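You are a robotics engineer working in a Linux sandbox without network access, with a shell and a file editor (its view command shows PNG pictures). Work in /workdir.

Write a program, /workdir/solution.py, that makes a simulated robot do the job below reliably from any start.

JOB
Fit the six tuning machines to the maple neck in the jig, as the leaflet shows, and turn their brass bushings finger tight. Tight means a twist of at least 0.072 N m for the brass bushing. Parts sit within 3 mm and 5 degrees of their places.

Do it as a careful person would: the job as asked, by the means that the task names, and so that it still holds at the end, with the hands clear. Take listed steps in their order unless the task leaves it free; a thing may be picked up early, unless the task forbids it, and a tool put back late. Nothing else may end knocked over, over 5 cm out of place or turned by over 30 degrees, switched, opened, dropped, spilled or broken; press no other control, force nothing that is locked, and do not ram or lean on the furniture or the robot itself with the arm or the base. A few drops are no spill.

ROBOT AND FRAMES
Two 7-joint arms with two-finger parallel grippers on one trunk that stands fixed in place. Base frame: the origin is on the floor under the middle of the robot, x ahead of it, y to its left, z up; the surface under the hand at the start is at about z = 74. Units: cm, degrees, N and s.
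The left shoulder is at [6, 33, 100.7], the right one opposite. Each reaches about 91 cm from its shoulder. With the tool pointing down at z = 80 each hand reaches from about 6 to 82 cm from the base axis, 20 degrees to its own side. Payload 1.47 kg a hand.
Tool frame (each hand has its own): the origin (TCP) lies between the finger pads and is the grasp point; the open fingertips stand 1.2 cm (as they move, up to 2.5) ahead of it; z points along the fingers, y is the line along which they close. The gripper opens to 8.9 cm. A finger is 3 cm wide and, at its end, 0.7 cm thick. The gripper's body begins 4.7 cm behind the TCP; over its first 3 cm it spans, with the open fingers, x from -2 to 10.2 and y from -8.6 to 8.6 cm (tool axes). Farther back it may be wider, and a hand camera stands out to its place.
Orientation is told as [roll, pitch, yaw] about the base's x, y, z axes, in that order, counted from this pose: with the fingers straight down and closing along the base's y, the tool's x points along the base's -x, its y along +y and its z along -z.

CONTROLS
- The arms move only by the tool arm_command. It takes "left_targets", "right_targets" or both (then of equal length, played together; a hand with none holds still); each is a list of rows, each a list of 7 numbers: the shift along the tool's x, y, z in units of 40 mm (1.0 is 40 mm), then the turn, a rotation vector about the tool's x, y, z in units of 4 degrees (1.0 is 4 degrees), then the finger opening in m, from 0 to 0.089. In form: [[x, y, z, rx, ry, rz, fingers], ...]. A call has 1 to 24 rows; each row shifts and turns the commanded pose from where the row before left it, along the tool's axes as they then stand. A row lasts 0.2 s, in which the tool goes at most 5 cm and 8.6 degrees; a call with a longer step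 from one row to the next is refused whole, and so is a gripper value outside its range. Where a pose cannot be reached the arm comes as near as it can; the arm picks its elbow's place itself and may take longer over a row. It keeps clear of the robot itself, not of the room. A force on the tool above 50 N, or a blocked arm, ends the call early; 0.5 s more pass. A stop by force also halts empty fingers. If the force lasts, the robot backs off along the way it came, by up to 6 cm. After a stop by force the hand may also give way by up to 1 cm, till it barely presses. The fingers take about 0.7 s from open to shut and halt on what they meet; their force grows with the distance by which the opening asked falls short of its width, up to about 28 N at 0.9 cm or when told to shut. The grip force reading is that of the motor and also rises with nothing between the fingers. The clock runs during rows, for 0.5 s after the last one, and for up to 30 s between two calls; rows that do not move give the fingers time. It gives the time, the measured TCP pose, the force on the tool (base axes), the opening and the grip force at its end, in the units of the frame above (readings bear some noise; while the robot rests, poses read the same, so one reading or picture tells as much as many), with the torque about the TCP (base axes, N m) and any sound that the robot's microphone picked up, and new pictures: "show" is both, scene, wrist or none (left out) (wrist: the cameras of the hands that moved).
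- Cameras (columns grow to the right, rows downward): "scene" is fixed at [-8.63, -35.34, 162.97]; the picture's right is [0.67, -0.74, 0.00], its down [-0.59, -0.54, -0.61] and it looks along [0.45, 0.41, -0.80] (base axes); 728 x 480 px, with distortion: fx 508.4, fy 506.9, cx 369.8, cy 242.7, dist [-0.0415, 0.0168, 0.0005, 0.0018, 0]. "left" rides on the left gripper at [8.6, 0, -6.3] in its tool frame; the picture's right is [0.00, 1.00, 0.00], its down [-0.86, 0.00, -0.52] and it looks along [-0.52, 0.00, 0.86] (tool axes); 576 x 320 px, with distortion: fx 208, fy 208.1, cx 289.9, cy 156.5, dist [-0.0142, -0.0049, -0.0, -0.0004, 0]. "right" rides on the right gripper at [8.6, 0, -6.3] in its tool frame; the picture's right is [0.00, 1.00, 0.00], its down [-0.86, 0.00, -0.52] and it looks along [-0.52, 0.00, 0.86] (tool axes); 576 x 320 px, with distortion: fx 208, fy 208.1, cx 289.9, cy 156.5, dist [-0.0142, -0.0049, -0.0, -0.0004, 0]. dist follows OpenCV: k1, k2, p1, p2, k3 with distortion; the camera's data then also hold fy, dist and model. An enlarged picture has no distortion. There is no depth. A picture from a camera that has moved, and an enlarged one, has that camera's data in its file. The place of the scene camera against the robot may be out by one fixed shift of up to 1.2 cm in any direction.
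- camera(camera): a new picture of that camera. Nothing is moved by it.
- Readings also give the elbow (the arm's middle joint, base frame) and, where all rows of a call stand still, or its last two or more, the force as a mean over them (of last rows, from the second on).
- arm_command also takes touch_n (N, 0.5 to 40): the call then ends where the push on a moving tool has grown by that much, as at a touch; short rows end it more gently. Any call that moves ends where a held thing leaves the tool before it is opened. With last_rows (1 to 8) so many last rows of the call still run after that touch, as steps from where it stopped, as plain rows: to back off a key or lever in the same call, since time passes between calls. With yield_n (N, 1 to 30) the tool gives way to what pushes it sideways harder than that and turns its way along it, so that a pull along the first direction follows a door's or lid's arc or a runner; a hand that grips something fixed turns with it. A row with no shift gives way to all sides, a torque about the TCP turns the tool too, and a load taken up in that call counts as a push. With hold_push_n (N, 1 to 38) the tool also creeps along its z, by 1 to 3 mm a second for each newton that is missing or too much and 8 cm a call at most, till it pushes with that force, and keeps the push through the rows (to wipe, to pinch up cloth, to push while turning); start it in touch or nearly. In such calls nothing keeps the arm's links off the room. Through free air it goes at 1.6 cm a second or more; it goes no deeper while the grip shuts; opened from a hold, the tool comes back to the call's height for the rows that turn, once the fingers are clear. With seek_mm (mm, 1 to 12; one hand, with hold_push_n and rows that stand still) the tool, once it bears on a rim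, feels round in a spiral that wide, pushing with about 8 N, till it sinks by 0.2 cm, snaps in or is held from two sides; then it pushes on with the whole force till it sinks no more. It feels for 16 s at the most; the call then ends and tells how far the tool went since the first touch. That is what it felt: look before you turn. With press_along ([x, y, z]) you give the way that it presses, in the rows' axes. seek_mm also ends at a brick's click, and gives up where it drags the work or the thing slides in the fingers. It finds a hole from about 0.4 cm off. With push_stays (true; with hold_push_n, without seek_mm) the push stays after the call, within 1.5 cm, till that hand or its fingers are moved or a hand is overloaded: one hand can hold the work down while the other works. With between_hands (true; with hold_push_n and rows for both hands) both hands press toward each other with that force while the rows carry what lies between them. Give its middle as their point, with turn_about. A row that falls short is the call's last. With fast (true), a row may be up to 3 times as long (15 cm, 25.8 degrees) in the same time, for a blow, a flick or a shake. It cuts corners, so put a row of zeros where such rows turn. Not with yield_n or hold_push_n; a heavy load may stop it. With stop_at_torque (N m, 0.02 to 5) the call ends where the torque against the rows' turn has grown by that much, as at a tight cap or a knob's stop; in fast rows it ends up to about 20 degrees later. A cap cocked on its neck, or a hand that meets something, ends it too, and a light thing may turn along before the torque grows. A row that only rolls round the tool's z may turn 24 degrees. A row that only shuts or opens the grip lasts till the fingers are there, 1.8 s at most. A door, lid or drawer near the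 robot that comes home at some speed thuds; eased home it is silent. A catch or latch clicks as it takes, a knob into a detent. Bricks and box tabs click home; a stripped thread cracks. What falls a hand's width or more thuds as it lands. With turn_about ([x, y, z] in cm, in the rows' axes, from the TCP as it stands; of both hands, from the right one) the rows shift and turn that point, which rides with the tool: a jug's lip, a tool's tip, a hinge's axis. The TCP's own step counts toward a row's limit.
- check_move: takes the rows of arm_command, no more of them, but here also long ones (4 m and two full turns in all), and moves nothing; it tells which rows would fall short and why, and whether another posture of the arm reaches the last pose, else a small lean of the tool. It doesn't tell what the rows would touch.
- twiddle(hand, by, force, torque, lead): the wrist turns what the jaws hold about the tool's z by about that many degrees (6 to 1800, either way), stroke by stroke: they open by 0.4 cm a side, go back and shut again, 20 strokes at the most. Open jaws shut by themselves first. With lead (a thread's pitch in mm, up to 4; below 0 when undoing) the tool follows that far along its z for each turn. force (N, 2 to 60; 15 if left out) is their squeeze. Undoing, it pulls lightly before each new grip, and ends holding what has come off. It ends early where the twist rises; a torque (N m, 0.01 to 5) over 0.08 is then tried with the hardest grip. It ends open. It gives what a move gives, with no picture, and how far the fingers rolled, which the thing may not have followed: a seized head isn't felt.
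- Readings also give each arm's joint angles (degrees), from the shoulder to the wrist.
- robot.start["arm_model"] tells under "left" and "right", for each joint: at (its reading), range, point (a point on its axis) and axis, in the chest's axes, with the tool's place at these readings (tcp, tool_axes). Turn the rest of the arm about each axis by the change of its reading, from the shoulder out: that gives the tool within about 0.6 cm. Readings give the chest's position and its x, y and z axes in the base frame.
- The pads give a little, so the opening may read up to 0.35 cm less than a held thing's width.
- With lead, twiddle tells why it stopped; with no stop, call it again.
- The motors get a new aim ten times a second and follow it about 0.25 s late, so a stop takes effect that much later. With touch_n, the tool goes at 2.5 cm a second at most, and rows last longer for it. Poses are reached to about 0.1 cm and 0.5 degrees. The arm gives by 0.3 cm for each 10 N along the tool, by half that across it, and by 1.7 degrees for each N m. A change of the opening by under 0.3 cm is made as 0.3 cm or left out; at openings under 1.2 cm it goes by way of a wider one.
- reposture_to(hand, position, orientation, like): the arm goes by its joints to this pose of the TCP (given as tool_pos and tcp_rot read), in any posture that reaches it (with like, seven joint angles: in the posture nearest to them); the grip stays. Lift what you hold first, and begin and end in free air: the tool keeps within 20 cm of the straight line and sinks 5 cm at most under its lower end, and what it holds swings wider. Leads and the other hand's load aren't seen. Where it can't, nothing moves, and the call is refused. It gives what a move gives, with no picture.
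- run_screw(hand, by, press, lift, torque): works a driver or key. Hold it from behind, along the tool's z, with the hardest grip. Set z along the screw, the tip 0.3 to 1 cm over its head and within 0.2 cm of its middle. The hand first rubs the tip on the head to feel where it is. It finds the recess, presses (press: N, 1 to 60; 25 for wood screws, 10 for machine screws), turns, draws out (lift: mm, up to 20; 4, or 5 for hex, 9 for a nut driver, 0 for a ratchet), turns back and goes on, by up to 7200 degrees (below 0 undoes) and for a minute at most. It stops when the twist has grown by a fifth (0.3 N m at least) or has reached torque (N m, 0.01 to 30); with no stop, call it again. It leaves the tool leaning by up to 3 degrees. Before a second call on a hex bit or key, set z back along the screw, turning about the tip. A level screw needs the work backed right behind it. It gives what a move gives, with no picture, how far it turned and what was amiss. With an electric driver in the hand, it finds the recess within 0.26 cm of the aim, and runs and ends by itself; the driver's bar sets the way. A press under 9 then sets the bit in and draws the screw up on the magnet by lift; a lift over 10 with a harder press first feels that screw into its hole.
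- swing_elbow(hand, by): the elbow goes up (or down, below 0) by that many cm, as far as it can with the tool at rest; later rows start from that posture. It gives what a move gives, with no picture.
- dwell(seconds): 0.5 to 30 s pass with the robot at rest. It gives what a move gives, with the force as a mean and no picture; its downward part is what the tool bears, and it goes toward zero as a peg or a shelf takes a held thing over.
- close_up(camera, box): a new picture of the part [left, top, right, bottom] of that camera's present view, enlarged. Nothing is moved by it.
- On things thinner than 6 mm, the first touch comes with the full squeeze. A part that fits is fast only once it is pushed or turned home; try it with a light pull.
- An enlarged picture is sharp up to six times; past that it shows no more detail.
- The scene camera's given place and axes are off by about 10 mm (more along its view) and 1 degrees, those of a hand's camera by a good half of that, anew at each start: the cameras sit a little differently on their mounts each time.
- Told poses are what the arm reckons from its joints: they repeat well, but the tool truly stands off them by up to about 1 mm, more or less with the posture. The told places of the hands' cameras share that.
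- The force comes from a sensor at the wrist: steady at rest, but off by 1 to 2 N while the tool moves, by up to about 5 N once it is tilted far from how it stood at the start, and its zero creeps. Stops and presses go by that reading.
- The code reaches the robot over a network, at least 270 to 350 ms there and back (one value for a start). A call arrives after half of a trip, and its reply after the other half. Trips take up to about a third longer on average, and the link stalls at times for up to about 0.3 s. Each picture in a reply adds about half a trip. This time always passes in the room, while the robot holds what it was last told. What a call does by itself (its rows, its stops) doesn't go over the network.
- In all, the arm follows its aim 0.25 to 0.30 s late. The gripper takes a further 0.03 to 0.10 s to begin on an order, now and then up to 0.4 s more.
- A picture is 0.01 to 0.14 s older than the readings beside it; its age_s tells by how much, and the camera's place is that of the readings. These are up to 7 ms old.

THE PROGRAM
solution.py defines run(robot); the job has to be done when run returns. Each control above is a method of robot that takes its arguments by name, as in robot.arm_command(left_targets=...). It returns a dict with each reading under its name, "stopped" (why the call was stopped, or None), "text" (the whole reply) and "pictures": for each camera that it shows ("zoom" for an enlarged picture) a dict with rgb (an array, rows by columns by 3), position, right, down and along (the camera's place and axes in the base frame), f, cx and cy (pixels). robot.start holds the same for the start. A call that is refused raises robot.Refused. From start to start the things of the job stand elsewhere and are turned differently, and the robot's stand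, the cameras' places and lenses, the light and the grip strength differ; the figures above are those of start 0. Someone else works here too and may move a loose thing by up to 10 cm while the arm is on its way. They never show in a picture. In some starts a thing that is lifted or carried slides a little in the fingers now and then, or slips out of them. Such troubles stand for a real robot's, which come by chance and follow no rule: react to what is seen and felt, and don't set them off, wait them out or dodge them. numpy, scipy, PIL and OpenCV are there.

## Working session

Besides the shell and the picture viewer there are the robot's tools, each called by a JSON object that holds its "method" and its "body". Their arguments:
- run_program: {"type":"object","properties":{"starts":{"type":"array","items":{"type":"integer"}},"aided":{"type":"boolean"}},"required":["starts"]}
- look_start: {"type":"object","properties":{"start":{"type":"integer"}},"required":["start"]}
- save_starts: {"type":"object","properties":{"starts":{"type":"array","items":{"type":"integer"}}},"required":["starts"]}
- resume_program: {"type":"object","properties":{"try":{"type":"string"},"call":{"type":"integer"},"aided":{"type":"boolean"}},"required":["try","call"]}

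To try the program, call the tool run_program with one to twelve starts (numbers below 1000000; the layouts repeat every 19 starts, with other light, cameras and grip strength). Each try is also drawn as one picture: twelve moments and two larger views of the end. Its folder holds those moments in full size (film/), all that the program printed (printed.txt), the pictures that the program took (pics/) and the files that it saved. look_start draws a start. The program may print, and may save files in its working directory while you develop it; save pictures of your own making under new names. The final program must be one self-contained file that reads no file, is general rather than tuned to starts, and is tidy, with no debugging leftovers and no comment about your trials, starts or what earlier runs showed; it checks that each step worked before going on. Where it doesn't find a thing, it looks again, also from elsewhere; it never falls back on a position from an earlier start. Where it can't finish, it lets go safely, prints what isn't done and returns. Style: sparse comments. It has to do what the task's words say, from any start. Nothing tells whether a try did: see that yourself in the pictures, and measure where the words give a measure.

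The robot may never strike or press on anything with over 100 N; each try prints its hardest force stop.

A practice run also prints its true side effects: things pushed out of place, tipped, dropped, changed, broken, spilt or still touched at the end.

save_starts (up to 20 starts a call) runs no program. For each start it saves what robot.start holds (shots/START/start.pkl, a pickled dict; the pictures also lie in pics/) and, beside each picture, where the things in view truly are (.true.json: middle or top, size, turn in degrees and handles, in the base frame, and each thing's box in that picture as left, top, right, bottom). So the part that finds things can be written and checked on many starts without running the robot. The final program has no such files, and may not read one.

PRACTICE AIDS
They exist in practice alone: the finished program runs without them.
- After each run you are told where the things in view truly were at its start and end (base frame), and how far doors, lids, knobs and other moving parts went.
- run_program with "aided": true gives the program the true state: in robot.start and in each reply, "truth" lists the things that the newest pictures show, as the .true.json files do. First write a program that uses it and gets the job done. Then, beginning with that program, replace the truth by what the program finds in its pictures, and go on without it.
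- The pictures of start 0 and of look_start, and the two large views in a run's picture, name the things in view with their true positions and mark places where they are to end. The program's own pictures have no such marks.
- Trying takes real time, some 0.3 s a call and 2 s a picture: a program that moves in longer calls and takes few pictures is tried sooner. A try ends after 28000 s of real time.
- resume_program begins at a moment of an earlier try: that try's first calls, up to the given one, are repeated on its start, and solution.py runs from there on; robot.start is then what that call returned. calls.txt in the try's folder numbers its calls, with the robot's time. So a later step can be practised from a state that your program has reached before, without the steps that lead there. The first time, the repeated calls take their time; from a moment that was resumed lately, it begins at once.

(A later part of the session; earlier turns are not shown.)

```bash
cd /workdir && cat src/e_room.py src/f_arm.py
```

```text
# ---------------------------------------------------------------- the room

class Solid:
    """A convex obstacle, with the distance to keep from it."""

    def __init__(self, points, margin=0.0):
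        hull = ConvexHull(points)
        self.corners, self.margin = points[hull.vertices], margin
        planes = np.unique(hull.equations.round(4), axis=0)
        self.normals, self.offsets = planes[:, :3], planes[:, 3]

    def distance(self, points):
        return (points @ self.normals.T + self.offsets).max(-1)

    def hides(self, points, eye, margin=0.0):
        """Which points lie in the solid or behind it."""
        rate = (points - eye) @ self.normals.T + 1e-9
        crossing = (margin - eye @ self.normals.T - self.offsets) / rate
        enter = np.where(rate < 0, crossing, 0).max(-1)
        return enter < np.where(rate > 0, crossing, 1).min(-1).clip(max=1)


def solids_of(shape, T, margin=0.0):
    return [Solid(carry(T, points), margin) for points in shape]


def clearance(poses, boxes, solids):
    """For each tool pose, how far at least the boxes that ride on it stay from the solids."""
    poses = np.asarray(poses)
    axes, places = poses[:, :3, :3], poses[:, :3, 3]
    middle, half = boxes.mean(1), (boxes[:, 1] - boxes[:, 0]) / 2
    least = np.full(len(poses), 9.0)
    for solid in solids:
        local = (solid.corners - places[:, None]) @ axes
        by_box = np.maximum(boxes[:, 0] - local.max(1)[:, None], local.min(1)[:, None] - boxes[:, 1]).max(-1)
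        normals = solid.normals @ axes
        offsets = places @ solid.normals.T + solid.offsets
        by_solid = (normals @ middle.T - abs(normals) @ half.T + offsets[..., None]).max(1)
        least = np.minimum(least, np.maximum(by_box, by_solid).min(1) - solid.margin)
    return least


def table_colour(view, jig):
    """The chroma of the table, which is the reddest thing around the jig."""
    points = carry(jig, at_height(grid(np.arange(-20, 8, 0.5), np.arange(-30, 25, 0.5)), 0))
    colours = chroma(view.sample(points[None], blur(view.rgb, 1)))[0][view.shows(points, 0.8)]
    return np.median(colours[colours[:, 0] < np.percentile(colours[:, 0], 15) + 0.15], 0)


def tint(view, smooth=0.8):
    """The picture's chroma, counted from the table's."""
    return chroma(blur(view.rgb, smooth)) - view.eye.table


def like_table(tints):
    return (tints[..., 0] < 0.3) & (abs(tints[..., 1]) < 0.2)


def find_table(views, jig):
    """The table's edges in the jig's frame: (near, far, right, left)."""
    chart = Chart(jig, (-45, 50), (-90, 110), 0.5)
    bare = sum(view.shows(chart.points, 1.0) & like_table(view.sample(chart.points, tint(view))) for view in views)
    labels, _ = ndimage.label(ndimage.binary_opening(bare > 0, iterations=3))
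    sizes = np.bincount(labels.ravel())
    sizes[0] = 0
    cells = chart.local[(sizes > 0.1 * sizes.max())[labels]]
    return tuple(np.percentile(cells[:, :2], [0.3, 99.7], axis=0).T.ravel())


SHEET_MARKS = marks_on(SHEET, LIGHT_INSIDE, 1.2, 1.0)
SHEET_MARKS = SHEET_MARKS[SHEET_MARKS[:, 2] < 14]


def find_leaflet(views, jig):
    """The pose behind the jig at which the sheet's border is lightest against what lies outside it."""
    places = grid(np.arange(5, 22, 0.7), np.arange(-25, 45, 0.8), [0])
    plate = Solid(carry(jig, JIG[0]))
    best = (0.0, None)
    for angle in np.arange(-15, 16, 2.5):
        score = 0
        for view in views:
            light = np.log(blur(view.rgb[..., 2], 0.7) + 20).astype(np.float32)
            inner, outer = (carry(jig, places[:, None] + carry(yawed(angle), SHEET_MARKS[::2, :3]
                                                               + side * SHEET_MARKS[::2, 6:9])) for side in (0.5, -0.7))
            seen = view.shows(inner, 0.8) & ~plate.hides(outer, spot(view.camera))
            score = score + (np.clip(view.sample(inner, light) - view.sample(outer, light), -0.3, 0.6) * seen).sum(1)
        if score.max() > best[0]:
            best = (score.max(), jig @ shift(places[score.argmax()]) @ yawed(angle))
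    return best


class Room:
    """What is known of the table and the things on it."""

    def __init__(self):
        self.jig = self.leaflet = self.neck = self.edges = None
        self.parts, self.clutter, self.columns = [], [], []

    def furniture(self):
        """The jig, and the leaflet and the wall with room to spare."""
        if self.jig is None:
            return []
        solids = solids_of(JIG, self.jig)
        if self.leaflet is not None:
            solids += solids_of(LEAFLET, self.leaflet, 1.0)
        if self.edges is not None:
            far = self.edges[1]
            solids += solids_of([prism(rectangle(far, far + 50, -200, 200), -50, 150)], self.jig)
        return solids

    def solids(self, but=None):
        things = [thing for thing in self.parts + [self.neck] if thing is not None and thing is not but]
        return self.furniture() + self.columns + self.clutter + [solid for thing in things for solid in thing.solids]

    def screens(self, point):
        """The large things that may hide the point from one side."""
        solids = self.furniture() + (self.neck.solids if self.neck else [])
        return [solid for solid in solids if not solid.hides(point, point + 50 * UP, 0.05)]

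    def fitted(self, kind=None):
        return [part for part in self.parts if part.place is not None and kind in (None, part.kind)]

    def loose(self, kind=None, score=0.0):
        return [part for part in self.parts if part.place is None and kind in (None, part.kind) and part.score >= score]

    def table(self):
        return solids_of([prism(rectangle(-200, 200, -200, 200), -5, 0)], self.jig, -0.2)

    def lowered(self, shape, T):
        """Where a thing at that pose comes to if it goes straight down, onto the table or the jig."""
        boxes = np.array([[points.min(0), points.max(0)] for points in shape])
        poses = np.array([shift(0, 0, -z) @ T for z in np.linspace(0, foot(shape, T) - self.jig[2, 3], 40)])
        blocked = clearance(poses, boxes, solids_of(JIG[:3], self.jig)) < -0.1
        return poses[blocked.argmax() if blocked.any() else -1]

    def inside(self, points):
        """How far points lie within the table's edges."""
        near, far, right, left = self.edges
        x, y, _ = np.moveaxis(carry(inv(self.jig), points), -1, 0)
        return np.min([x - near, far - x, y - right, left - y], 0)


# ---------------------------------------------------------------- the arms

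UPPER_ARM, FOREARM, FLANGE, TIP = 29.8, 35.1, (0, 0, -24.7), 2.48


def held_at(point, yaw, pitch=0.0, along=0.0, depth=0.0):
    """The tool pose that has the point between its pads, that far along them and from their tips."""
    return tool_pose(point, yaw, pitch) @ shift(-along, 0, depth - TIP)


def tool_angles(T):
    """Yaw, pitch and roll of a tool pose."""
    return Rotation.from_matrix((T @ FINGERS_DOWN)[:3, :3]).as_euler("ZYX", degrees=True)


def halfway(A, B):
    step = inv(A) @ B
    return A @ shift(spot(step) / 2) @ turn(rotvec(step) / 2)


def raised(T, z):
    return shift(0, 0, z - T[2, 3]) @ T


class Arm:
    """One arm with its gripper and camera."""

    def __init__(self, robot, name, room):
        self.robot, self.name, self.room = robot, name, room
        self.reading = robot.start
        self.aim = self.pose
        self.opening = min(self.read("grip_width"), 8.9)
        self.shoulder = np.add(robot.start["chest position"], robot.start["arm_model"][name]["point"][0])
        self.side = np.sign(self.shoulder[1])
        self.eye = Eye(robot.start["pictures"][name], self.pose)
        self.first_view = View(robot.start["pictures"][name], self.eye, self.opening)
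        self.held = self.grip = self.origin = self.jig = None
        self.cramped = False
        room.columns += solids_of([prism(ring(8, 0, 8), -50, 8)], shift(self.shoulder))

    def read(self, key):
        return self.reading[f"{self.name}_{key}"]

    @property
    def pose(self):
        T = shift(self.read("tool_pos"))
        T[:3, :3] = Rotation.from_euler("xyz", self.read("tcp_rot"), degrees=True).as_matrix()
        return T @ FINGERS_DOWN

    def boxes(self, opening=None):
        """The hand and what it holds, in the tool frame."""
        load = [carry(self.grip, solid) for solid in self.held.kind.shape] if self.held else []
        return np.array([*finger_boxes(self.read("grip_width") if opening is None else opening), *HAND,
                         *([solid.min(0), solid.max(0)] for solid in load)])

    def forearm(self, T):
        """With the elbow up: the distance from shoulder to wrist, the forearm's direction and the elbow's axis."""
        flange, axis = carry(T, FLANGE) - self.shoulder, T[:3, 2]
        wrist = flange - 7.6 * unit(flange - (flange @ axis) * axis)
        stretch, hinge = norm(wrist), heading(bearing(flange) + 90)
        dip = np.degrees(np.arccos(min((FOREARM ** 2 + stretch ** 2 - UPPER_ARM ** 2) / (2 * FOREARM * stretch), 1)))
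        return stretch, carry(turn(hinge * (dip + 12.75)), unit(wrist)), hinge

    def wrist(self, T):
        """How far the last joint is from the middle of its range, where the camera faces away from the shoulder."""
        angle = bearing(self.forearm(T)[1] @ T[:3, :3])
        joint = self.side * self.read("joint angles")[6]
        return angle if abs(angle) < 155 else joint + wrap(angle - joint)

    def slack(self, T):
        """About how many cm of reach are left at this pose: outward, inward, or till the wrist flips over."""
        stretch, forearm, hinge = self.forearm(T)
        bend = np.cross(forearm, T[:3, 2]) @ hinge
        return min(64.6 - stretch, stretch - 13.8, norm((carry(T, FLANGE) - self.shoulder)[:2]) - 15, 20 * (bend - 0.2))

    def reaches(self, T, spare=0.3, twist=150):
        return self.slack(T) > spare and abs(self.wrist(T)) < twist

    def strain(self, T):
        """A cost for going to this pose, which grows near the ends of the arm's reach."""
        wrist = self.wrist(T)
        return abs(wrist - self.wrist(self.aim)) / 40 + 0.3 * max(abs(wrist) - 110, 0) + 6 * max(2.5 - self.slack(T), 0)

    def course(self, A, B, step=4.0):
        """Poses from A to B, turning the way that the wrist can."""
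        a, b = tool_angles(A), tool_angles(B)
        sweep = wrap(bearing(spot(B) - self.shoulder) - bearing(spot(A) - self.shoulder))
        guess = a[0] + self.wrist(B) - self.wrist(A) + sweep
        b[0] = guess + wrap(b[0] - guess)
        count = int(max(norm(spot(B) - spot(A)) / step, norm(b - a) / min(8.0, 4 * step))) + 1
        poses = []
        for share in np.arange(1, count + 1) / count:
            yaw, pitch, roll = a + share * (b - a)
            poses.append(tool_pose(spot(A) + share * (spot(B) - spot(A)), yaw, pitch) @ turn(-roll, 0, 0))
        return poses

    def note(self, reply, aim=None):
        """Rows go on from the commanded pose, which lies between the last aim and the measured pose."""
        self.reading = reply
        near = aim is not None and not reply["stopped"] and norm(spot(aim) - spot(self.pose)) < 0.4
        self.aim = halfway(self.pose, aim) if near else self.pose
        return reply["stopped"]

    def send(self, poses, **options):
        steps = [inv(a) @ b for a, b in zip([self.aim] + poses, poses)]
        rows = [[*map(float, np.r_[spot(step), rotvec(step)].round(5) / 4), self.opening / 100] for step in steps]
        return self.note(self.robot.arm_command(**{f"{self.name}_targets": rows}, **options), poses[-1])

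    def follow(self, poses, **options):
        """Pass through the poses; returns why the arm stopped early, if it did."""
        for first in range(0, len(poses), 24):
            chunk = poses[first:first + 24]
            stopped = self.send(chunk, **options)
            if stopped:
                return stopped
            if norm(spot(self.pose) - spot(chunk[-1])) > 0.7 or norm(rotvec(inv(self.pose) @ chunk[-1])) > 4:
                self.cramped = True
                return "it fell short"
        return None

    def glide(self, *stops, step=4.0, **options):
        poses, last = [], self.aim
        for stop in stops:
            poses += self.course(last, stop, step)
            last = stop
        return self.follow(poses, **options)

    def move(self, *stops, step=4.0):
        stopped = self.glide(*stops, step=step)
        if self.held and not self.holds_on():
            raise Trouble(f"the {self.held.kind.name} slipped out of the fingers")
        if stopped:
            raise Trouble(f"the {self.name} arm did not get where it was sent ({stopped})")

    def fingers(self, opening):
        self.opening = opening
        self.follow([self.aim])
        return self.read("grip_width")

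    def lifted(self, T, z):
        """The pose at that height, or as near below it as the arm reaches."""
        while z > T[2, 3] + 1 and self.slack(raised(T, z)) < 0.3:
            z -= 1
        return raised(T, z)

    def drawn_in(self, T, reach, z):
        way = (carry(T, FLANGE) - self.shoulder) * (1, 1, 0)
        return shift(unit(way) * min(reach - norm(way), 0)) @ raised(T, z)

    def routes(self, T):
        """Ways to T over the things: straight, drawn toward the shoulder, or by a place in the open."""
        A = self.aim
        low, high = sorted((A[2, 3], T[2, 3]))
        yield [A, T]
        for heights in ([high, low, high + 2, high + 5], TABLE + np.array([11, 14, 18, 23]), [TABLE + 32]):
            middles = [(z, []) for z in heights]
            middles += [(z, [self.drawn_in(end, reach, z) for end in (A, T)])
                        for reach in (55, 45, 36, 29) for z in heights]
            middles += [(z, [shift(x, y, z) @ attitude(end) for end in (A, T)])
                        for x in (38, 32, 28, 25) for y in (0, (A[1, 3] + T[1, 3]) / 2) for z in heights]
            for z, middle in middles:
                if all(abs(self.wrist(P) - self.wrist(end)) < 90 and self.reaches(P, 0, 158) for P, end in zip(middle, (A, T))):
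                    yield [self.lifted(A, z), *middle, self.lifted(T, z)]

    def way_to(self, T):
        """The first free route; with a load, the one that stays best over the table."""
        solids, boxes = self.room.solids(self.held), self.boxes(max(self.opening, self.read("grip_width")))
        above = [shift(0, 0, 12) @ end for end in (self.aim, T)]
        berth = 2.5 if self.held and self.held.kind is Neck else 1.0
        enough = min(berth, clearance(above, boxes, solids).min() - 0.1)
        least = min(0, self.slack(self.aim) - 0.1)
        ways = []
        for stops in self.routes(T):
            poses = [P for a, b in zip(stops, stops[1:]) for P in [a] + self.course(a, b, 2.0)]
            if clearance(poses, boxes, solids).min() > enough and all(self.slack(P) > least for P in poses):
                inside = self.room.inside(np.array([spot(P) for P in poses])) if self.held else [0]
                ways.append((min(inside), stops))
                if min(inside) >= min(inside[0], inside[-1], 8) - 0.1:
                    break
        if not ways:
            return None
        stops = max(ways, key=lambda way: way[0])[1]
        return [P for P in stops if not np.allclose(P, self.aim) and not np.allclose(P, T)] + [T]

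    def rest_pose(self, x, y, wrist=0):
        place = np.array([x, y * self.side, TABLE + 29])
        return tool_pose(place, bearing(place - self.shoulder) + 180 + wrist)

    def reposture(self, T):
        """Go to a pose in the open by the joints, with the elbow upright."""
        like = [-self.side * bearing(spot(T) - self.shoulder), -30, 0, 140, 0, 70, self.side * self.wrist(T)]
        with contextlib.suppress(self.robot.Refused):
            self.note(self.robot.reposture_to(hand=self.name, position=spot(T).tolist(), like=list(map(float, like)),
                                              orientation=tool_angles(T)[::-1].tolist()), T)
            self.cramped = False

    def straighten(self):
        """Rows let the joints wander toward their ends; when they have, start afresh."""
        _, _, elbow, _, twist, bend, _ = self.read("joint angles")
        if self.cramped or not self.held and (abs(elbow) > 50 or abs(twist) > 95 or bend < 0):
            if self.held is None or self.held.kind is not Neck:
                T = self.rest_pose(34, 22, np.clip(self.wrist(self.aim), -110, 110))
                if self.glide(*(self.way_to(T) or [self.lifted(self.aim, T[2, 3])])):
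                    self.glide(raised(self.aim, max(self.aim[2, 3], TABLE + 20)))
                if self.pose[2, 3] > TABLE + 17:
                    self.reposture(T)

    def travel(self, T):
        self.straighten()
        stops = self.way_to(T)
        if stops is None:
            raise NoWay(f"no free way for the {self.name} arm")
        self.move(*stops, step=2.5 if self.held else 4.0)

    def park(self):
        T = self.rest_pose(28, 45)
        if norm(spot(self.pose) - spot(T)) > 1:
            self.travel(T)
            if abs(self.read("joint angles")[2]) > 15:
                self.reposture(T)

    def leeway(self, poses, opening, solids):
        """For each pose, the room around the open hand as it comes straight down; below 0 if out of reach."""
        poses, boxes = np.array(poses), np.vstack([finger_boxes(opening), HAND])
        rooms = np.min([clearance(shift(0, 0, z) @ poses, boxes, solids) for z in (0, 2, 4, 6)], 0)
        reached = [room > 0 and self.reaches(T) and self.reaches(shift(0, 0, 6) @ T) for room, T in zip(rooms, poses)]
        return np.where(reached, rooms, -1.0)

    def fits(self, poses, opening, solids):
        return self.leeway(poses, opening, solids).max() > 0.25

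    def feel(self, T, force, step):
        """Move toward T; returns whether the hand touched something on the way."""
        stopped = self.glide(T, step=step, touch_n=force)
        if stopped and "force" not in stopped:
            raise Trouble(f"the {self.name} arm stopped ({stopped})")
        return bool(stopped)

    def touch(self, T, doubt):
        """The height of a surface that the fingertips meet within that distance of this pose."""
        self.move(shift(0, 0, doubt) @ T, step=1.5)
        if not self.feel(shift(0, 0, -doubt) @ T, 3, 0.12):
            raise Trouble(f"the {self.name} hand feels nothing where it should")
        return self.pose[2, 3] - TIP

    def rise(self, height):
        self.move(shift(0, 0, height) @ self.aim, step=2.0)

    def roll(self, opening, angle, then=(), **options):
        """Set the fingers, then turn about the tool's axis alone; returns why the arm stopped early, if it did."""
        self.opening = opening
        angles = np.linspace(0, angle, int(abs(angle) / 23.5) + 2)
        return self.send([self.aim @ yawed(a) for a in angles] + list(then), **options)

    def twist(self, torque):
        """Grip hard and turn on in small steps; returns whether the thing came to bear that torque at rest."""
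        zero, width = self.read("wrist_torque")[2], self.fingers(0)
        for _ in range(20):
            self.send([self.aim @ yawed(2.5)] * 3)
            if self.read("wrist_torque")[2] - zero > torque:
                return True
            if self.read("grip_width") > width + 0.12:
                break
        return False

    def holds_on(self):
        low, high = self.held.kind.widths
        return low < self.read("grip_width") < high

    def grasp(self, part, handle):
        """Shut the fingers on a part, which draws its handle to the middle between them."""
        self.fingers(0)
        grip = inv(self.pose) @ part.pose
        self.held, self.grip, self.origin = part, shift(0, -carry(grip, handle)[1], 0) @ grip, self.pose
        if not self.holds_on():
            self.release(part.kind.opening)
            raise Trouble(f"the fingers missed the {part.kind.name}")

    def release(self, opening):
        """Let go; the part is taken to stay where it was held."""
        part, self.held = self.held, None
        if part:
            part.put(self.pose @ self.grip)
        self.fingers(opening)

    def snap(self, point=None, width=None):
        """A picture, enlarged to span that width around the point."""
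        if point is None:
            picture = self.robot.camera(camera=self.name)["pictures"][self.name]
        else:
            picture = self.robot.close_up(camera=self.name, box=self.eye.box(self.pose, point, width))["pictures"]["zoom"]
        self.eye.compare(picture, self.pose)
        return View(picture, self.eye, self.read("grip_width"))

    def viewpoints(self, point, distance, yaw, pitch, aside):
        """Free poses that give a clear sight of the point, those nearest to the wish first."""
        camera = self.eye.mount @ nudge(self.eye.error)
        wishes = sorted(grid(np.arange(-165, 181, 15), (0, 12, -12, 24, -24, 36), (0, 4, 9, 16)),
                        key=lambda w: abs(w[0]) / 2 + abs(w[1]) + 3 * w[2])
        poses = [tool_pose(point, yaw + dyaw, pitch + dpitch) @ shift(-carry(camera, (aside, 0, distance + farther)))
                 for dyaw, dpitch, farther in wishes if -25 <= pitch + dpitch <= 50]
        poses = [T for T in poses if self.reaches(T, 1.0) and carry(T, (0, 0, 2.5))[2] > TABLE + 3]
        solids, screens = self.room.solids(self.held), self.room.screens(point)
        for first in range(0, len(poses), 40):
            batch = poses[first:first + 40]
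            for T, room in zip(batch, clearance(batch, self.boxes(), solids)):
                if room > 1.2 and not any(solid.hides(point, spot(T @ camera)) for solid in screens):
                    yield T

    def look(self, point, distance, yaw, pitch, width, aside=0):
        self.straighten()
        for T in itertools.islice(self.viewpoints(point, distance, yaw, pitch, aside), 8):
            stops = self.way_to(T)
            if stops:
                self.move(*stops)
                return self.snap(point, width)
        raise NoWay(f"the {self.name} hand has no view of the place")
```

```bash
cd /workdir && cat src/g_neck.py src/g_parts.py src/j_scout.py
```

```text
# ---------------------------------------------------------------- finding the neck

HOLE_MARKS = np.vstack([marks_on(HOLE + (x, y, 0), DARK_INSIDE, 0.3) for x, y in POSTS])
HEAD_MARKS = marks_on(at_height(HEAD, HEAD_TOP - 0.05), LIGHT_INSIDE, 0.3, 0.4)
HEAD_MARKS = HEAD_MARKS[HEAD_MARKS[:, 1] < 7.5]
BOARD_MARKS = marks_on(at_height(BOARD, BOARD_TOP), ANY_EDGE, 0.5, 0.4)
BOARD_MARKS = BOARD_MARKS[BOARD_MARKS[:, 1] > 9]


class Neck:
    name = "neck"
    shape = NECK
    anchor = middle = np.array([0, BALANCE, BOARD_TOP])
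    opening, widths = 6.4, (4.3, 5.1)

    @staticmethod
    def marks(eye):
        """The head's outline counts only where no side wall shows below it."""
        back = ((eye - HEAD_MARKS[:, :3]) * HEAD_MARKS[:, 6:9]).sum(1) > 0
        return np.vstack([HOLE_MARKS, HEAD_MARKS[back], BOARD_MARKS])


def draw_neck(stamp, T):
    def outline(points):
        return carry(T @ shift(0, -21.5, 0), at_height(points, 0))

    pattern = stamp.fill(outline(BOARD), 0.6, stamp.fill(outline(HEAD)))
    return pattern, cv2.dilate((pattern > 0).astype(np.float32), np.ones((7, 7)))


def find_neck(view, room):
    """Where the neck lies on the table, if it is in view: (score, pose)."""
    near, far, right, left = room.edges
    chart = Chart(room.jig @ shift(0, 0, 2), (near - 4, far), (right, left), 0.5)
    tints = np.clip(tint(view)[..., 0], 0, 0.6)
    score, T = best_match(view, chart, tints, draw_neck, np.arange(0, 360, 4), 31, room.furniture())
    return score, None if T is None else T @ shift(0, -21.5, -2)


# ---------------------------------------------------------------- the small parts

def resting(shape, down):
    """The pose of a thing that lies on a level plane with that side of it down."""
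    T = swing(unit(np.array(down, float)) + (1e-6, 0, 0), -UP)
    return shift(0, 0, -foot(shape, T)) @ T


def foot(shape, T):
    return carry(T, np.vstack(shape))[:, 2].min()


def outline_marks(shape, index, eye, kind, spacing):
    """Marks on the outline of one of a thing's solids, where the others leave it free."""
    marks = marks_on(silhouette(shape[index], eye), kind, spacing)
    for other in shape[:index] + shape[index + 1:]:
        marks = marks[~covered(marks[:, :3], other, eye)]
    return marks


class Tuner:
    name = "tuning machine"
    shape = [KEY] + CHROME
    anchor, middle, handle = KEY.mean(0), np.array([0.2, 1.3, 1.2]), np.array([0, 0, 2.95])
    radius, seed_size, step, spins = 4.0, (0.42, 1.2, 5.5), 10, (0,)
    opening, widths = 1.8, (0.4, 1.0)
    sides = [(1, 0, 0), (-1, 0, 0), (0, -1, 0), (0, -1, 0.25), (1, -0.2, 0.27), (-1, 0.15, 0.27), (0, 0.8, 0.8)]
    rests = [np.eye(4)] + [resting([KEY] + CHROME, side) for side in sides]
    leanings = [resting([KEY] + CHROME, heading(137.5 * k) * np.sqrt(1 - z * z) + z * UP)
                for k, z in enumerate(np.linspace(-0.98, 0.9, 64))]

    @staticmethod
    def signal(view):
        """High where the picture is not red like the table, dark like the jig or yellow like brass."""
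        tints, light = tint(view), blur(view.rgb[..., 1], 0.8) + 8
        return (np.clip(tints[..., 0], 0, 0.5) * np.clip(2 * light / np.percentile(light, 30) - 2, 0, 1)
                * np.clip((0.5 - tints[..., 1]) / 0.15, 0, 1)).astype(np.float32)

    @staticmethod
    def seeds(view):
        tints, light = tint(view), blur(view.rgb[..., 1], 1.0)
        table = np.median(light[like_table(tints)]) if like_table(tints).any() else 60
        return (tints[..., 0] > 0.3) & (tints[..., 1] < 0.15) & (light > 1.1 * table)

    @staticmethod
    def paint(T):
        """Chrome shows the table on its sides."""
        case, post, stem = (carry(T, solid) for solid in CHROME)
        top = case[case[:, 2] > case[:, 2].max() - 0.6]
        return [(case, 0.2), (stem, 0.7), (top, 0.9), (carry(T, KEY), 1.0), (post, 0.9 - 0.45 * T[2, 2] ** 2)]

    @staticmethod
    def marks(eye):
        marks = [outline_marks(Tuner.shape, 0, eye, LIGHT_INSIDE, 0.16)]
        if eye[2] > POST_TOP + 3:
            face = marks_on(at_height(CASE, 1.2), ANY_EDGE, 0.25, 0.08)
            marks += [face[~covered(face[:, :3], CHROME[1], eye, 0.15)], marks_on(ring(0.205, POST_TOP), ANY_EDGE, 0.08)]
        else:
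            marks += [outline_marks(Tuner.shape, k, eye, ANY_EDGE, 0.25) for k in (1, 2)]
        return np.vstack(marks)


class Bushing:
    name = "bushing"
    shape = BRASS
    anchor = middle = handle = np.array([0, 0, 0.92])
    radius, seed_size, step, spins = 1.5, (0.3, 0.7, 3.8), 45, (0, 20, 40)
    opening, widths = 2.3, (0.7, 1.85)
    rests = [resting(BRASS, side) for side in ((0, 0, -1), (0, 0, 1), (0, -1, -0.35), (0, -1, 0.35))]
    leanings = [resting(BRASS, (0, -1, z)) for z in (-3, -1.3, -0.7, 0, 0.7, 1.3, 3)]

    @staticmethod
    def signal(view):
        return np.clip(tint(view)[..., 1], 0.2, 0.7)

    @staticmethod
    def seeds(view):
        return ndimage.binary_fill_holes(tint(view)[..., 1] > 0.47)

    @staticmethod
    def paint(T):
        return [(carry(T, solid), 1.0) for solid in BRASS]

    @staticmethod
    def marks(eye):
        marks = [outline_marks(BRASS, k, eye, YELLOW_INSIDE, 0.09) for k in range(3)]
        rise = unit(eye)[2]
        if abs(rise) > 0.35:
            marks.append(marks_on(ring(0.31, BUSHING_TOP if rise > 0 else 0), ANY_EDGE, 0.08))
            marks.append(marks_on(HEXAGON if rise > 0 else ring(0.43, 0), ANY_EDGE, 0.12, 0.06 if rise > 0 else 0))
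        return np.vstack(marks)


class Part:
    """A loose thing at a known pose; place is the number of its post once it is fitted."""

    def __init__(self, kind, pose, score=0.0):
        self.kind, self.score, self.home, self.place, self.failures = kind, score, pose, None, 0
        self.put(pose)

    def put(self, pose):
        self.pose, self.solids = pose, solids_of(self.kind.shape, pose)
        self.anchor, self.middle = carry(pose, self.kind.anchor), carry(pose, self.kind.middle)


def sightings(view, kind, known=()):
    """Directions from the camera to the patches that may be such a part, other than the known ones."""
    core, least, most = kind.seed_size
    eye = spot(view.camera)
    scale = view.picture["f"] / (eye[2] - TABLE - 1) * abs(view.camera[2, 2])
    disc = cv2.getStructuringElement(cv2.MORPH_ELLIPSE, (int(core * scale) * 2 + 1,) * 2)
    _, _, stats, middles = cv2.connectedComponentsWithStats(
        cv2.morphologyEx(kind.seeds(view).astype(np.uint8), cv2.MORPH_OPEN, disc))
    rays = []
    for area, middle in zip(stats[1:, 4], middles[1:]):
        ray = view.ray(middle)
        point = level_point(eye, ray, TABLE + 1)
        size = area / view.scale(point) ** 2 * (ray @ view.camera[:3, 2])
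        if (ray[2] < -0.3 and least < size < most and view.shows(point, 0.5)
                and not any(part.solids[0].hides(point, eye, 0.4) for part in known)):
            rays.append(ray)
    return rays


def level_point(eye, ray, z):
    return eye + ray * (z - eye[2]) / ray[2]


def matches(view, kind, turns, point, reach, known):
    """For each attitude of a part near the point: its best correlation with the view, and the ray to its middle."""
    eye, cell = spot(view.camera), kind.radius / 24
    distance, look = norm(eye - point), swing(UP, unit(eye - point))
    stamp, chart = (Chart(shift(point) @ look, (-size, size + 1e-6), (-size, size + 1e-6), cell)
                    for size in (kind.radius, kind.radius + reach))
    laid = view.sample(chart.points, blur(kind.signal(view), 0.4 * cell * view.scale(point)))
    seen = view.shows(chart.points, 0.2).astype(np.float32)
    for solid in (solid for part in known for solid in part.solids):
        seen[solid.hides(2 * chart.points - eye, eye, 0.05)] = 0
    within = norm(chart.local, axis=-1) <= reach
    scores, rays = [], []
    for T in turns:
        pattern = np.zeros(stamp.shape, np.float32)
        for solid, tone in kind.paint(T):
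            local = (solid - carry(T, kind.middle)) @ look[:3, :3]
            flat = (local[:, :2] * distance / (distance - local[:, 2:])).astype(np.float32)
            stamp.fill(cv2.convexHull(flat)[:, 0], tone, pattern)
        area = (cv2.dilate(pattern, np.ones((9, 9))) > 0).astype(np.float32)
        score = within * correlation(laid, seen, blur(pattern, 0.7), area)
        scores.append(score.max())
        rays.append(unit(chart.points[np.unravel_index(score.argmax(), score.shape)] - eye))
    return np.array(scores), np.array(rays)


def spun(rests, step):
    return [yawed(angle) @ rest for rest in rests for angle in range(0, 360, step)]


def spot_parts(view, kind, room, dropped=False):
    """Parts that a view shows: standing on the table, or, if one has dropped, lying in any way on anything."""
    eye, known, parts = spot(view.camera), room.fitted(kind), []
    beds = solids_of(JIG, room.jig) + room.neck.solids
    screens = room.furniture() + room.neck.solids + [solid for part in room.fitted() for solid in part.solids]
    turns = spun(kind.rests[:None if dropped else 1], kind.step)
    for ray in sightings(view, kind, known):
        floors = room.jig[2, 3] + np.arange(9 if dropped else 0, -0.01, -0.1)
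        points = level_point(eye, ray, floors[:, None] + kind.anchor[2])
        borne = np.min([solid.distance(points - kind.anchor[2] * UP) for solid in beds], 0) < 0
        first = borne.argmax() if borne.any() else -1
        if room.inside(points[first]) > 0.5 and not any(
                solid.hides(points[first], eye, (0 if dropped else 0.3) - solid.margin) for solid in screens):
            scores, rays = matches(view, kind, turns, points[first], 0.65 * kind.radius, known)
            T = turns[scores.argmax()]
            middle = carry(T, kind.middle)
            pose = shift(level_point(eye, rays[scores.argmax()], floors[first] + middle[2]) - middle) @ T
            parts.append(Part(kind, pose, scores.max() * view.shows(carry(pose, np.vstack(kind.shape)), 0.3).mean()))
    kept = []
    for part in sorted(parts, key=lambda part: -part.score):
        if part.score > 0.45 and not any(overlap(part, other) for other in kept):
            kept.append(part)
    return kept


def overlap(a, b):
    return min(solid.distance(p.anchor) for p, q in ((a, b), (b, a)) for solid in q.solids) < 0.9


def crossing(eyes, rays):
    """The point nearest to the rays, and by how much they miss it."""
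    across = np.eye(3) - rays[:, :, None] * rays[:, None]
    point = np.linalg.solve(across.sum(0) + 1e-6 * np.eye(3), (across @ eyes[..., None]).sum(0))[:, 0]
    return point, norm(across @ (point - eyes)[..., None], axis=1).max()


def identify(views, kind, point, known):
    """The way a part lies near that point, from two or more views: (pose, how well it fits)."""
    best, eyes = (None, 0.0), np.array([spot(view.camera) for view in views])
    for rests, step, reach, tries, enough in ((kind.rests[:1], kind.step, 1.5, 1, 0.87),
                                              (kind.rests, kind.step, 3, 6, 0.78), (kind.leanings, 20, 3, 10, 0)):
        turns = spun(rests, step)
        scores, rays = map(np.array, zip(*(matches(view, kind, turns, point, reach, known) for view in views)))
        middles, misses = map(np.array, zip(*(crossing(eyes, pair) for pair in rays.swapaxes(0, 1))))
        for k in np.argsort(0.2 * misses - scores.mean(0))[:tries]:
            T = shift(middles[k] - carry(turns[k], kind.middle)) @ turns[k]
            pose, share = best_fit(views, kind.marks, [T @ yawed(spin) for spin in kind.spins],
                                   [0.5, 0.5, 0.5, 8, 8, 12], [0.35, 0.25, 0.15, 0.1, 0.06], kind.middle)
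            if share > best[1] and all(norm(carry(pose, kind.anchor) - part.anchor) > 0.5 for part in known):
                best = (pose, share)
        if best[1] > enough:
            break
    return best


def settled(kind, T, floor):
    """The pose levelled and set on the table or the peg board, where it is near to that."""
    if min(tilt(T), 180 - tilt(T)) < 6:
        pivot = shift(carry(T, kind.middle))
        T = pivot @ swing(T[:3, 2], np.sign(T[2, 2]) * UP) @ inv(pivot) @ T
    height = foot(kind.shape, T) - floor
    return shift(0, 0, next((level - height for level in (0, PEG_BOARD) if abs(level - height) < 0.45), 0)) @ T


def peg_boards(view, room):
    """Patches of bare wood on the table, as obstacles."""
    near, far, right, left = room.edges
    chart = Chart(room.jig @ shift(0, 0, PEG_BOARD), (near + 0.5, far - 1), (right + 1, left - 1), 0.4)
    tints = view.sample(chart.points, tint(view))
    wood = view.shows(chart.points, 1.0) & (tints[..., 0] > 0.22) & (tints[..., 1] > 0.15)
    for solid in room.furniture() + room.neck.solids:
        wood &= ~solid.hides(chart.points, spot(view.camera), 1.0)
    labels, count = ndimage.label(ndimage.binary_opening(wood, np.ones((7, 7))))
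    return [Solid(prism(chart.points[labels == k], room.jig[2, 3] - 1, room.jig[2, 3] + PEG_BOARD - 0.3))
            for k in range(1, count + 1)]


# ---------------------------------------------------------------- looking around

class Scout:
    """Keeps track of the things on the table with the hand cameras."""

    def __init__(self, robot):
        self.robot, self.room = robot, Room()
        self.left, self.right = Arm(robot, "left", self.room), Arm(robot, "right", self.room)
        self.arms = (self.left, self.right)
        self.missed, self.ready = None, False

    def use(self, arm):
        """Get the other arm out of the way."""
        (self.right if arm is self.left else self.left).park()
        return arm

    def arms_for(self, point):
        return self.arms if point[1] > 17 else self.arms[::-1]

    def find_the_jig(self):
        views = [arm.first_view for arm in self.arms]
        for x in (38, 50, 30, None):
            score, jig = max((find_jig(view, (52, 0), 36) for view in views), key=lambda found: found[0])
            if score > 0.45:
                return jig, views
            if x is None:
                raise Trouble("the jig is nowhere to be seen")
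            views = []
            for arm in self.arms:
                arm.move(raised(arm.pose, TABLE + 34), tool_pose((x, 18 * arm.side, TABLE + 34), 20 * arm.side, 15))
                views.append(arm.snap())

    def map_room(self, views):
        room = self.room
        room.edges = find_table(views, room.jig)
        score, leaflet = find_leaflet(views, room.jig)
        if score < 5:
            raise Trouble("the leaflet is nowhere to be seen")
        room.leaflet, _ = fit(views, lambda eye: SHEET_MARKS, leaflet, [1, 1, 0.01, 0.01, 0.01, 3], [1.0, 0.6])

    def calibrate(self, arm):
        """Find the true place of a hand's camera from views of the jig from several sides, and a touch on it."""
        jig, views = self.room.jig, []
        middle = carry(jig, (0, 0, PLATE_TOP))
        for yaw, pitch, aside in ((0, 14, -12), (90, 22, 0), (90, -12, 11), (-90, -8, 0), (-90, 14, -11), (-40, 5, 11)):
            views.append(arm.look(middle, 22, yaw * arm.side, pitch, 30, aside * arm.side))
        for reaches in ([1.2, 0.8, 0.5, 0.3, 0.15, 0.1], [1.8, 1.2, 0.8, 0.5, 0.5, 0.3, 0.15, 0.1]):
            arm.eye.error = np.zeros(6)
            found, share = fit(views, jig_marks, jig, [2, 2, 1, 0.05, 0.05, 3], reaches, eye=arm.eye)
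            if share > 0.7:
                break
        else:
            raise Trouble(f"the {arm.name} camera could not be calibrated on the jig")
        poses = [held_at(carry(found, (0, 0, PLATE_TOP)), tool_angles(arm.aim)[0] + angle)
                 for angle in sorted(range(-180, 180, 30), key=abs)]
        free = arm.leeway(shift(0, 0, 1) @ np.array(poses), arm.opening, self.room.furniture()) > 0.25
        if free.any():
            T = poses[free.argmax()]
            arm.travel(shift(0, 0, 1.5) @ T)
            found = raised(found, arm.touch(T, 0.9) - PLATE_TOP)
            arm.rise(3)
            found, _ = fit(views, jig_marks, found, [1, 1, 0.001, 0.05, 0.05, 1], [0.4, 0.25, 0.15, 0.1], eye=arm.eye)
        arm.jig = self.room.jig = shift(spot(found)) @ yawed(bearing(found[:3, 0]))

    def get_bearings(self):
        self.room.jig, views = self.find_the_jig()
        for view in views:
            view.eye.table = table_colour(view, self.room.jig)
        self.map_room(views)
        for arm in self.arms:
            arm.opening = 2.2
            arm.park()
        for arm in self.arms:
            self.calibrate(self.use(arm))
            views.append(arm.look(carry(self.room.jig, (-2, 28 * arm.side + 10, 0)), 40, 0, 12, 200))
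        self.map_room(views)
        self.locate_neck(views[2])
        self.room.clutter = [solid for view in views[2:] for solid in peg_boards(view, self.room)]
        self.search(lambda: all(len(self.room.loose(kind, 0.75)) >= 6 for kind in (Tuner, Bushing)),
                    [(90, point) for point in self.tiles()])
        self.ready = True

    def locate_neck(self, view=None):
        room = self.room
        for y, yaw in ((30, 0), (15, 40), (45, -40), (-20, 0), (None, None)):
            if view is not None:
                score, pose = find_neck(view, room)
                if score > 0.6:
                    pose, share = fit([view], Neck.marks, pose, [1, 1, 0.02, 0.02, 0.02, 3], [1.2, 0.8, 0.5, 0.3],
                                      Neck.middle, screens=room.furniture())
                    if share > 0.85:
                        room.neck = Part(Neck, pose)
                        return
            if y is None:
                raise Trouble("the neck is nowhere to be seen")
            point = carry(room.jig, (-6, y, 0))
            view = self.use(self.arms_for(point)[0]).look(point, 40, yaw, 12, 200)

    def take_in(self, view, dropped=None):
        room = self.room
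        for kind in (Tuner, Bushing):
            for part in spot_parts(view, kind, room, kind is dropped):
                same = [other for other in room.loose(kind) if overlap(part, other)]
                if all(other.score < part.score for other in same):
                    room.parts = [other for other in room.parts if other not in same] + [part]

    def tiles(self):
        """Points that cover the table, row after row from its right end."""
        near, far, right, left = self.room.edges
        points = [carry(self.room.jig, (x, y, 0)) for row, y in enumerate(np.arange(right + 8, left, 13))
                  for x in (far - 14, near + 12)[::(-1) ** row]]
        return [point for point in points if self.room.furniture()[len(JIG)].distance(point + UP) > -3]

    def search(self, done, stations, dropped=None):
        """Look at one point after another, each from its side, till done."""
        for yaw, point in stations:
            if done():
                break
            arm = self.arms_for(point)[0]
            with contextlib.suppress(NoWay):
                self.take_in(self.use(arm).look(point, 27, yaw, 0, 40), dropped)

    def forget(self, part):
        """Drop a part that is not where it was taken to be, and look for it nearby."""
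        self.room.parts.remove(part)
        self.missed = part.middle

    def next_part(self, kind):
        """Parts on the jig come first, then upright ones near to it, and those that gave trouble last."""
        room = self.room
        wanted = 6 - len(room.fitted(kind))
        if self.missed is not None:
            around, self.missed = self.missed * (1, 1, 0) + TABLE * UP, None
            stations = [(yaw, around + 5 * heading(yaw + 180)) for yaw in (90, 0, -90, 180)]
            self.search(lambda: len(room.loose(kind, 0.7)) >= wanted, stations, kind)
        if not room.loose(kind):
            points = [spot(room.jig)] + self.tiles()
            self.search(lambda: room.loose(kind), itertools.product((90, -90, 0, 180), points), kind)
        if not room.loose(kind):
            raise Stuck(f"no more {kind.name} is to be found")
        return min(room.loose(kind), key=lambda part: (
            part.middle[2] < room.jig[2, 3] + FLOOR + 0.3 or part.failures > 3, part.score < 0.7, part.failures // 2,
            tilt(part.pose) > 20, norm(part.middle - spot(room.jig))))

    def inspect(self, part):
        """See from two sides how a part lies."""
        room, arm, kind = self.room, self.use(self.arms_for(part.middle)[0]), part.kind
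        away = bearing(part.middle - arm.shoulder) + 180
        side = np.sign(arm.wrist(arm.aim)) or 1
        views = [arm.look(part.middle, 19, away + side * angle, 0, 14) for angle in (130, 50)]
        pose, share = identify(views, kind, part.middle, room.fitted(kind))
        if share < 0.65:
            self.forget(part)
            raise Trouble(f"a {kind.name} is not where it was")
        part.put(settled(kind, pose, arm.jig[2, 3]))
        part.score = 2
        twins = [other for other in room.loose() if other is not part and (
            overlap(part, other) if other.score <= 1 else norm(other.anchor - part.anchor) < 0.8)]
        room.parts = [other for other in room.parts if other not in twins]
        for view in views:
            self.take_in(view)
```

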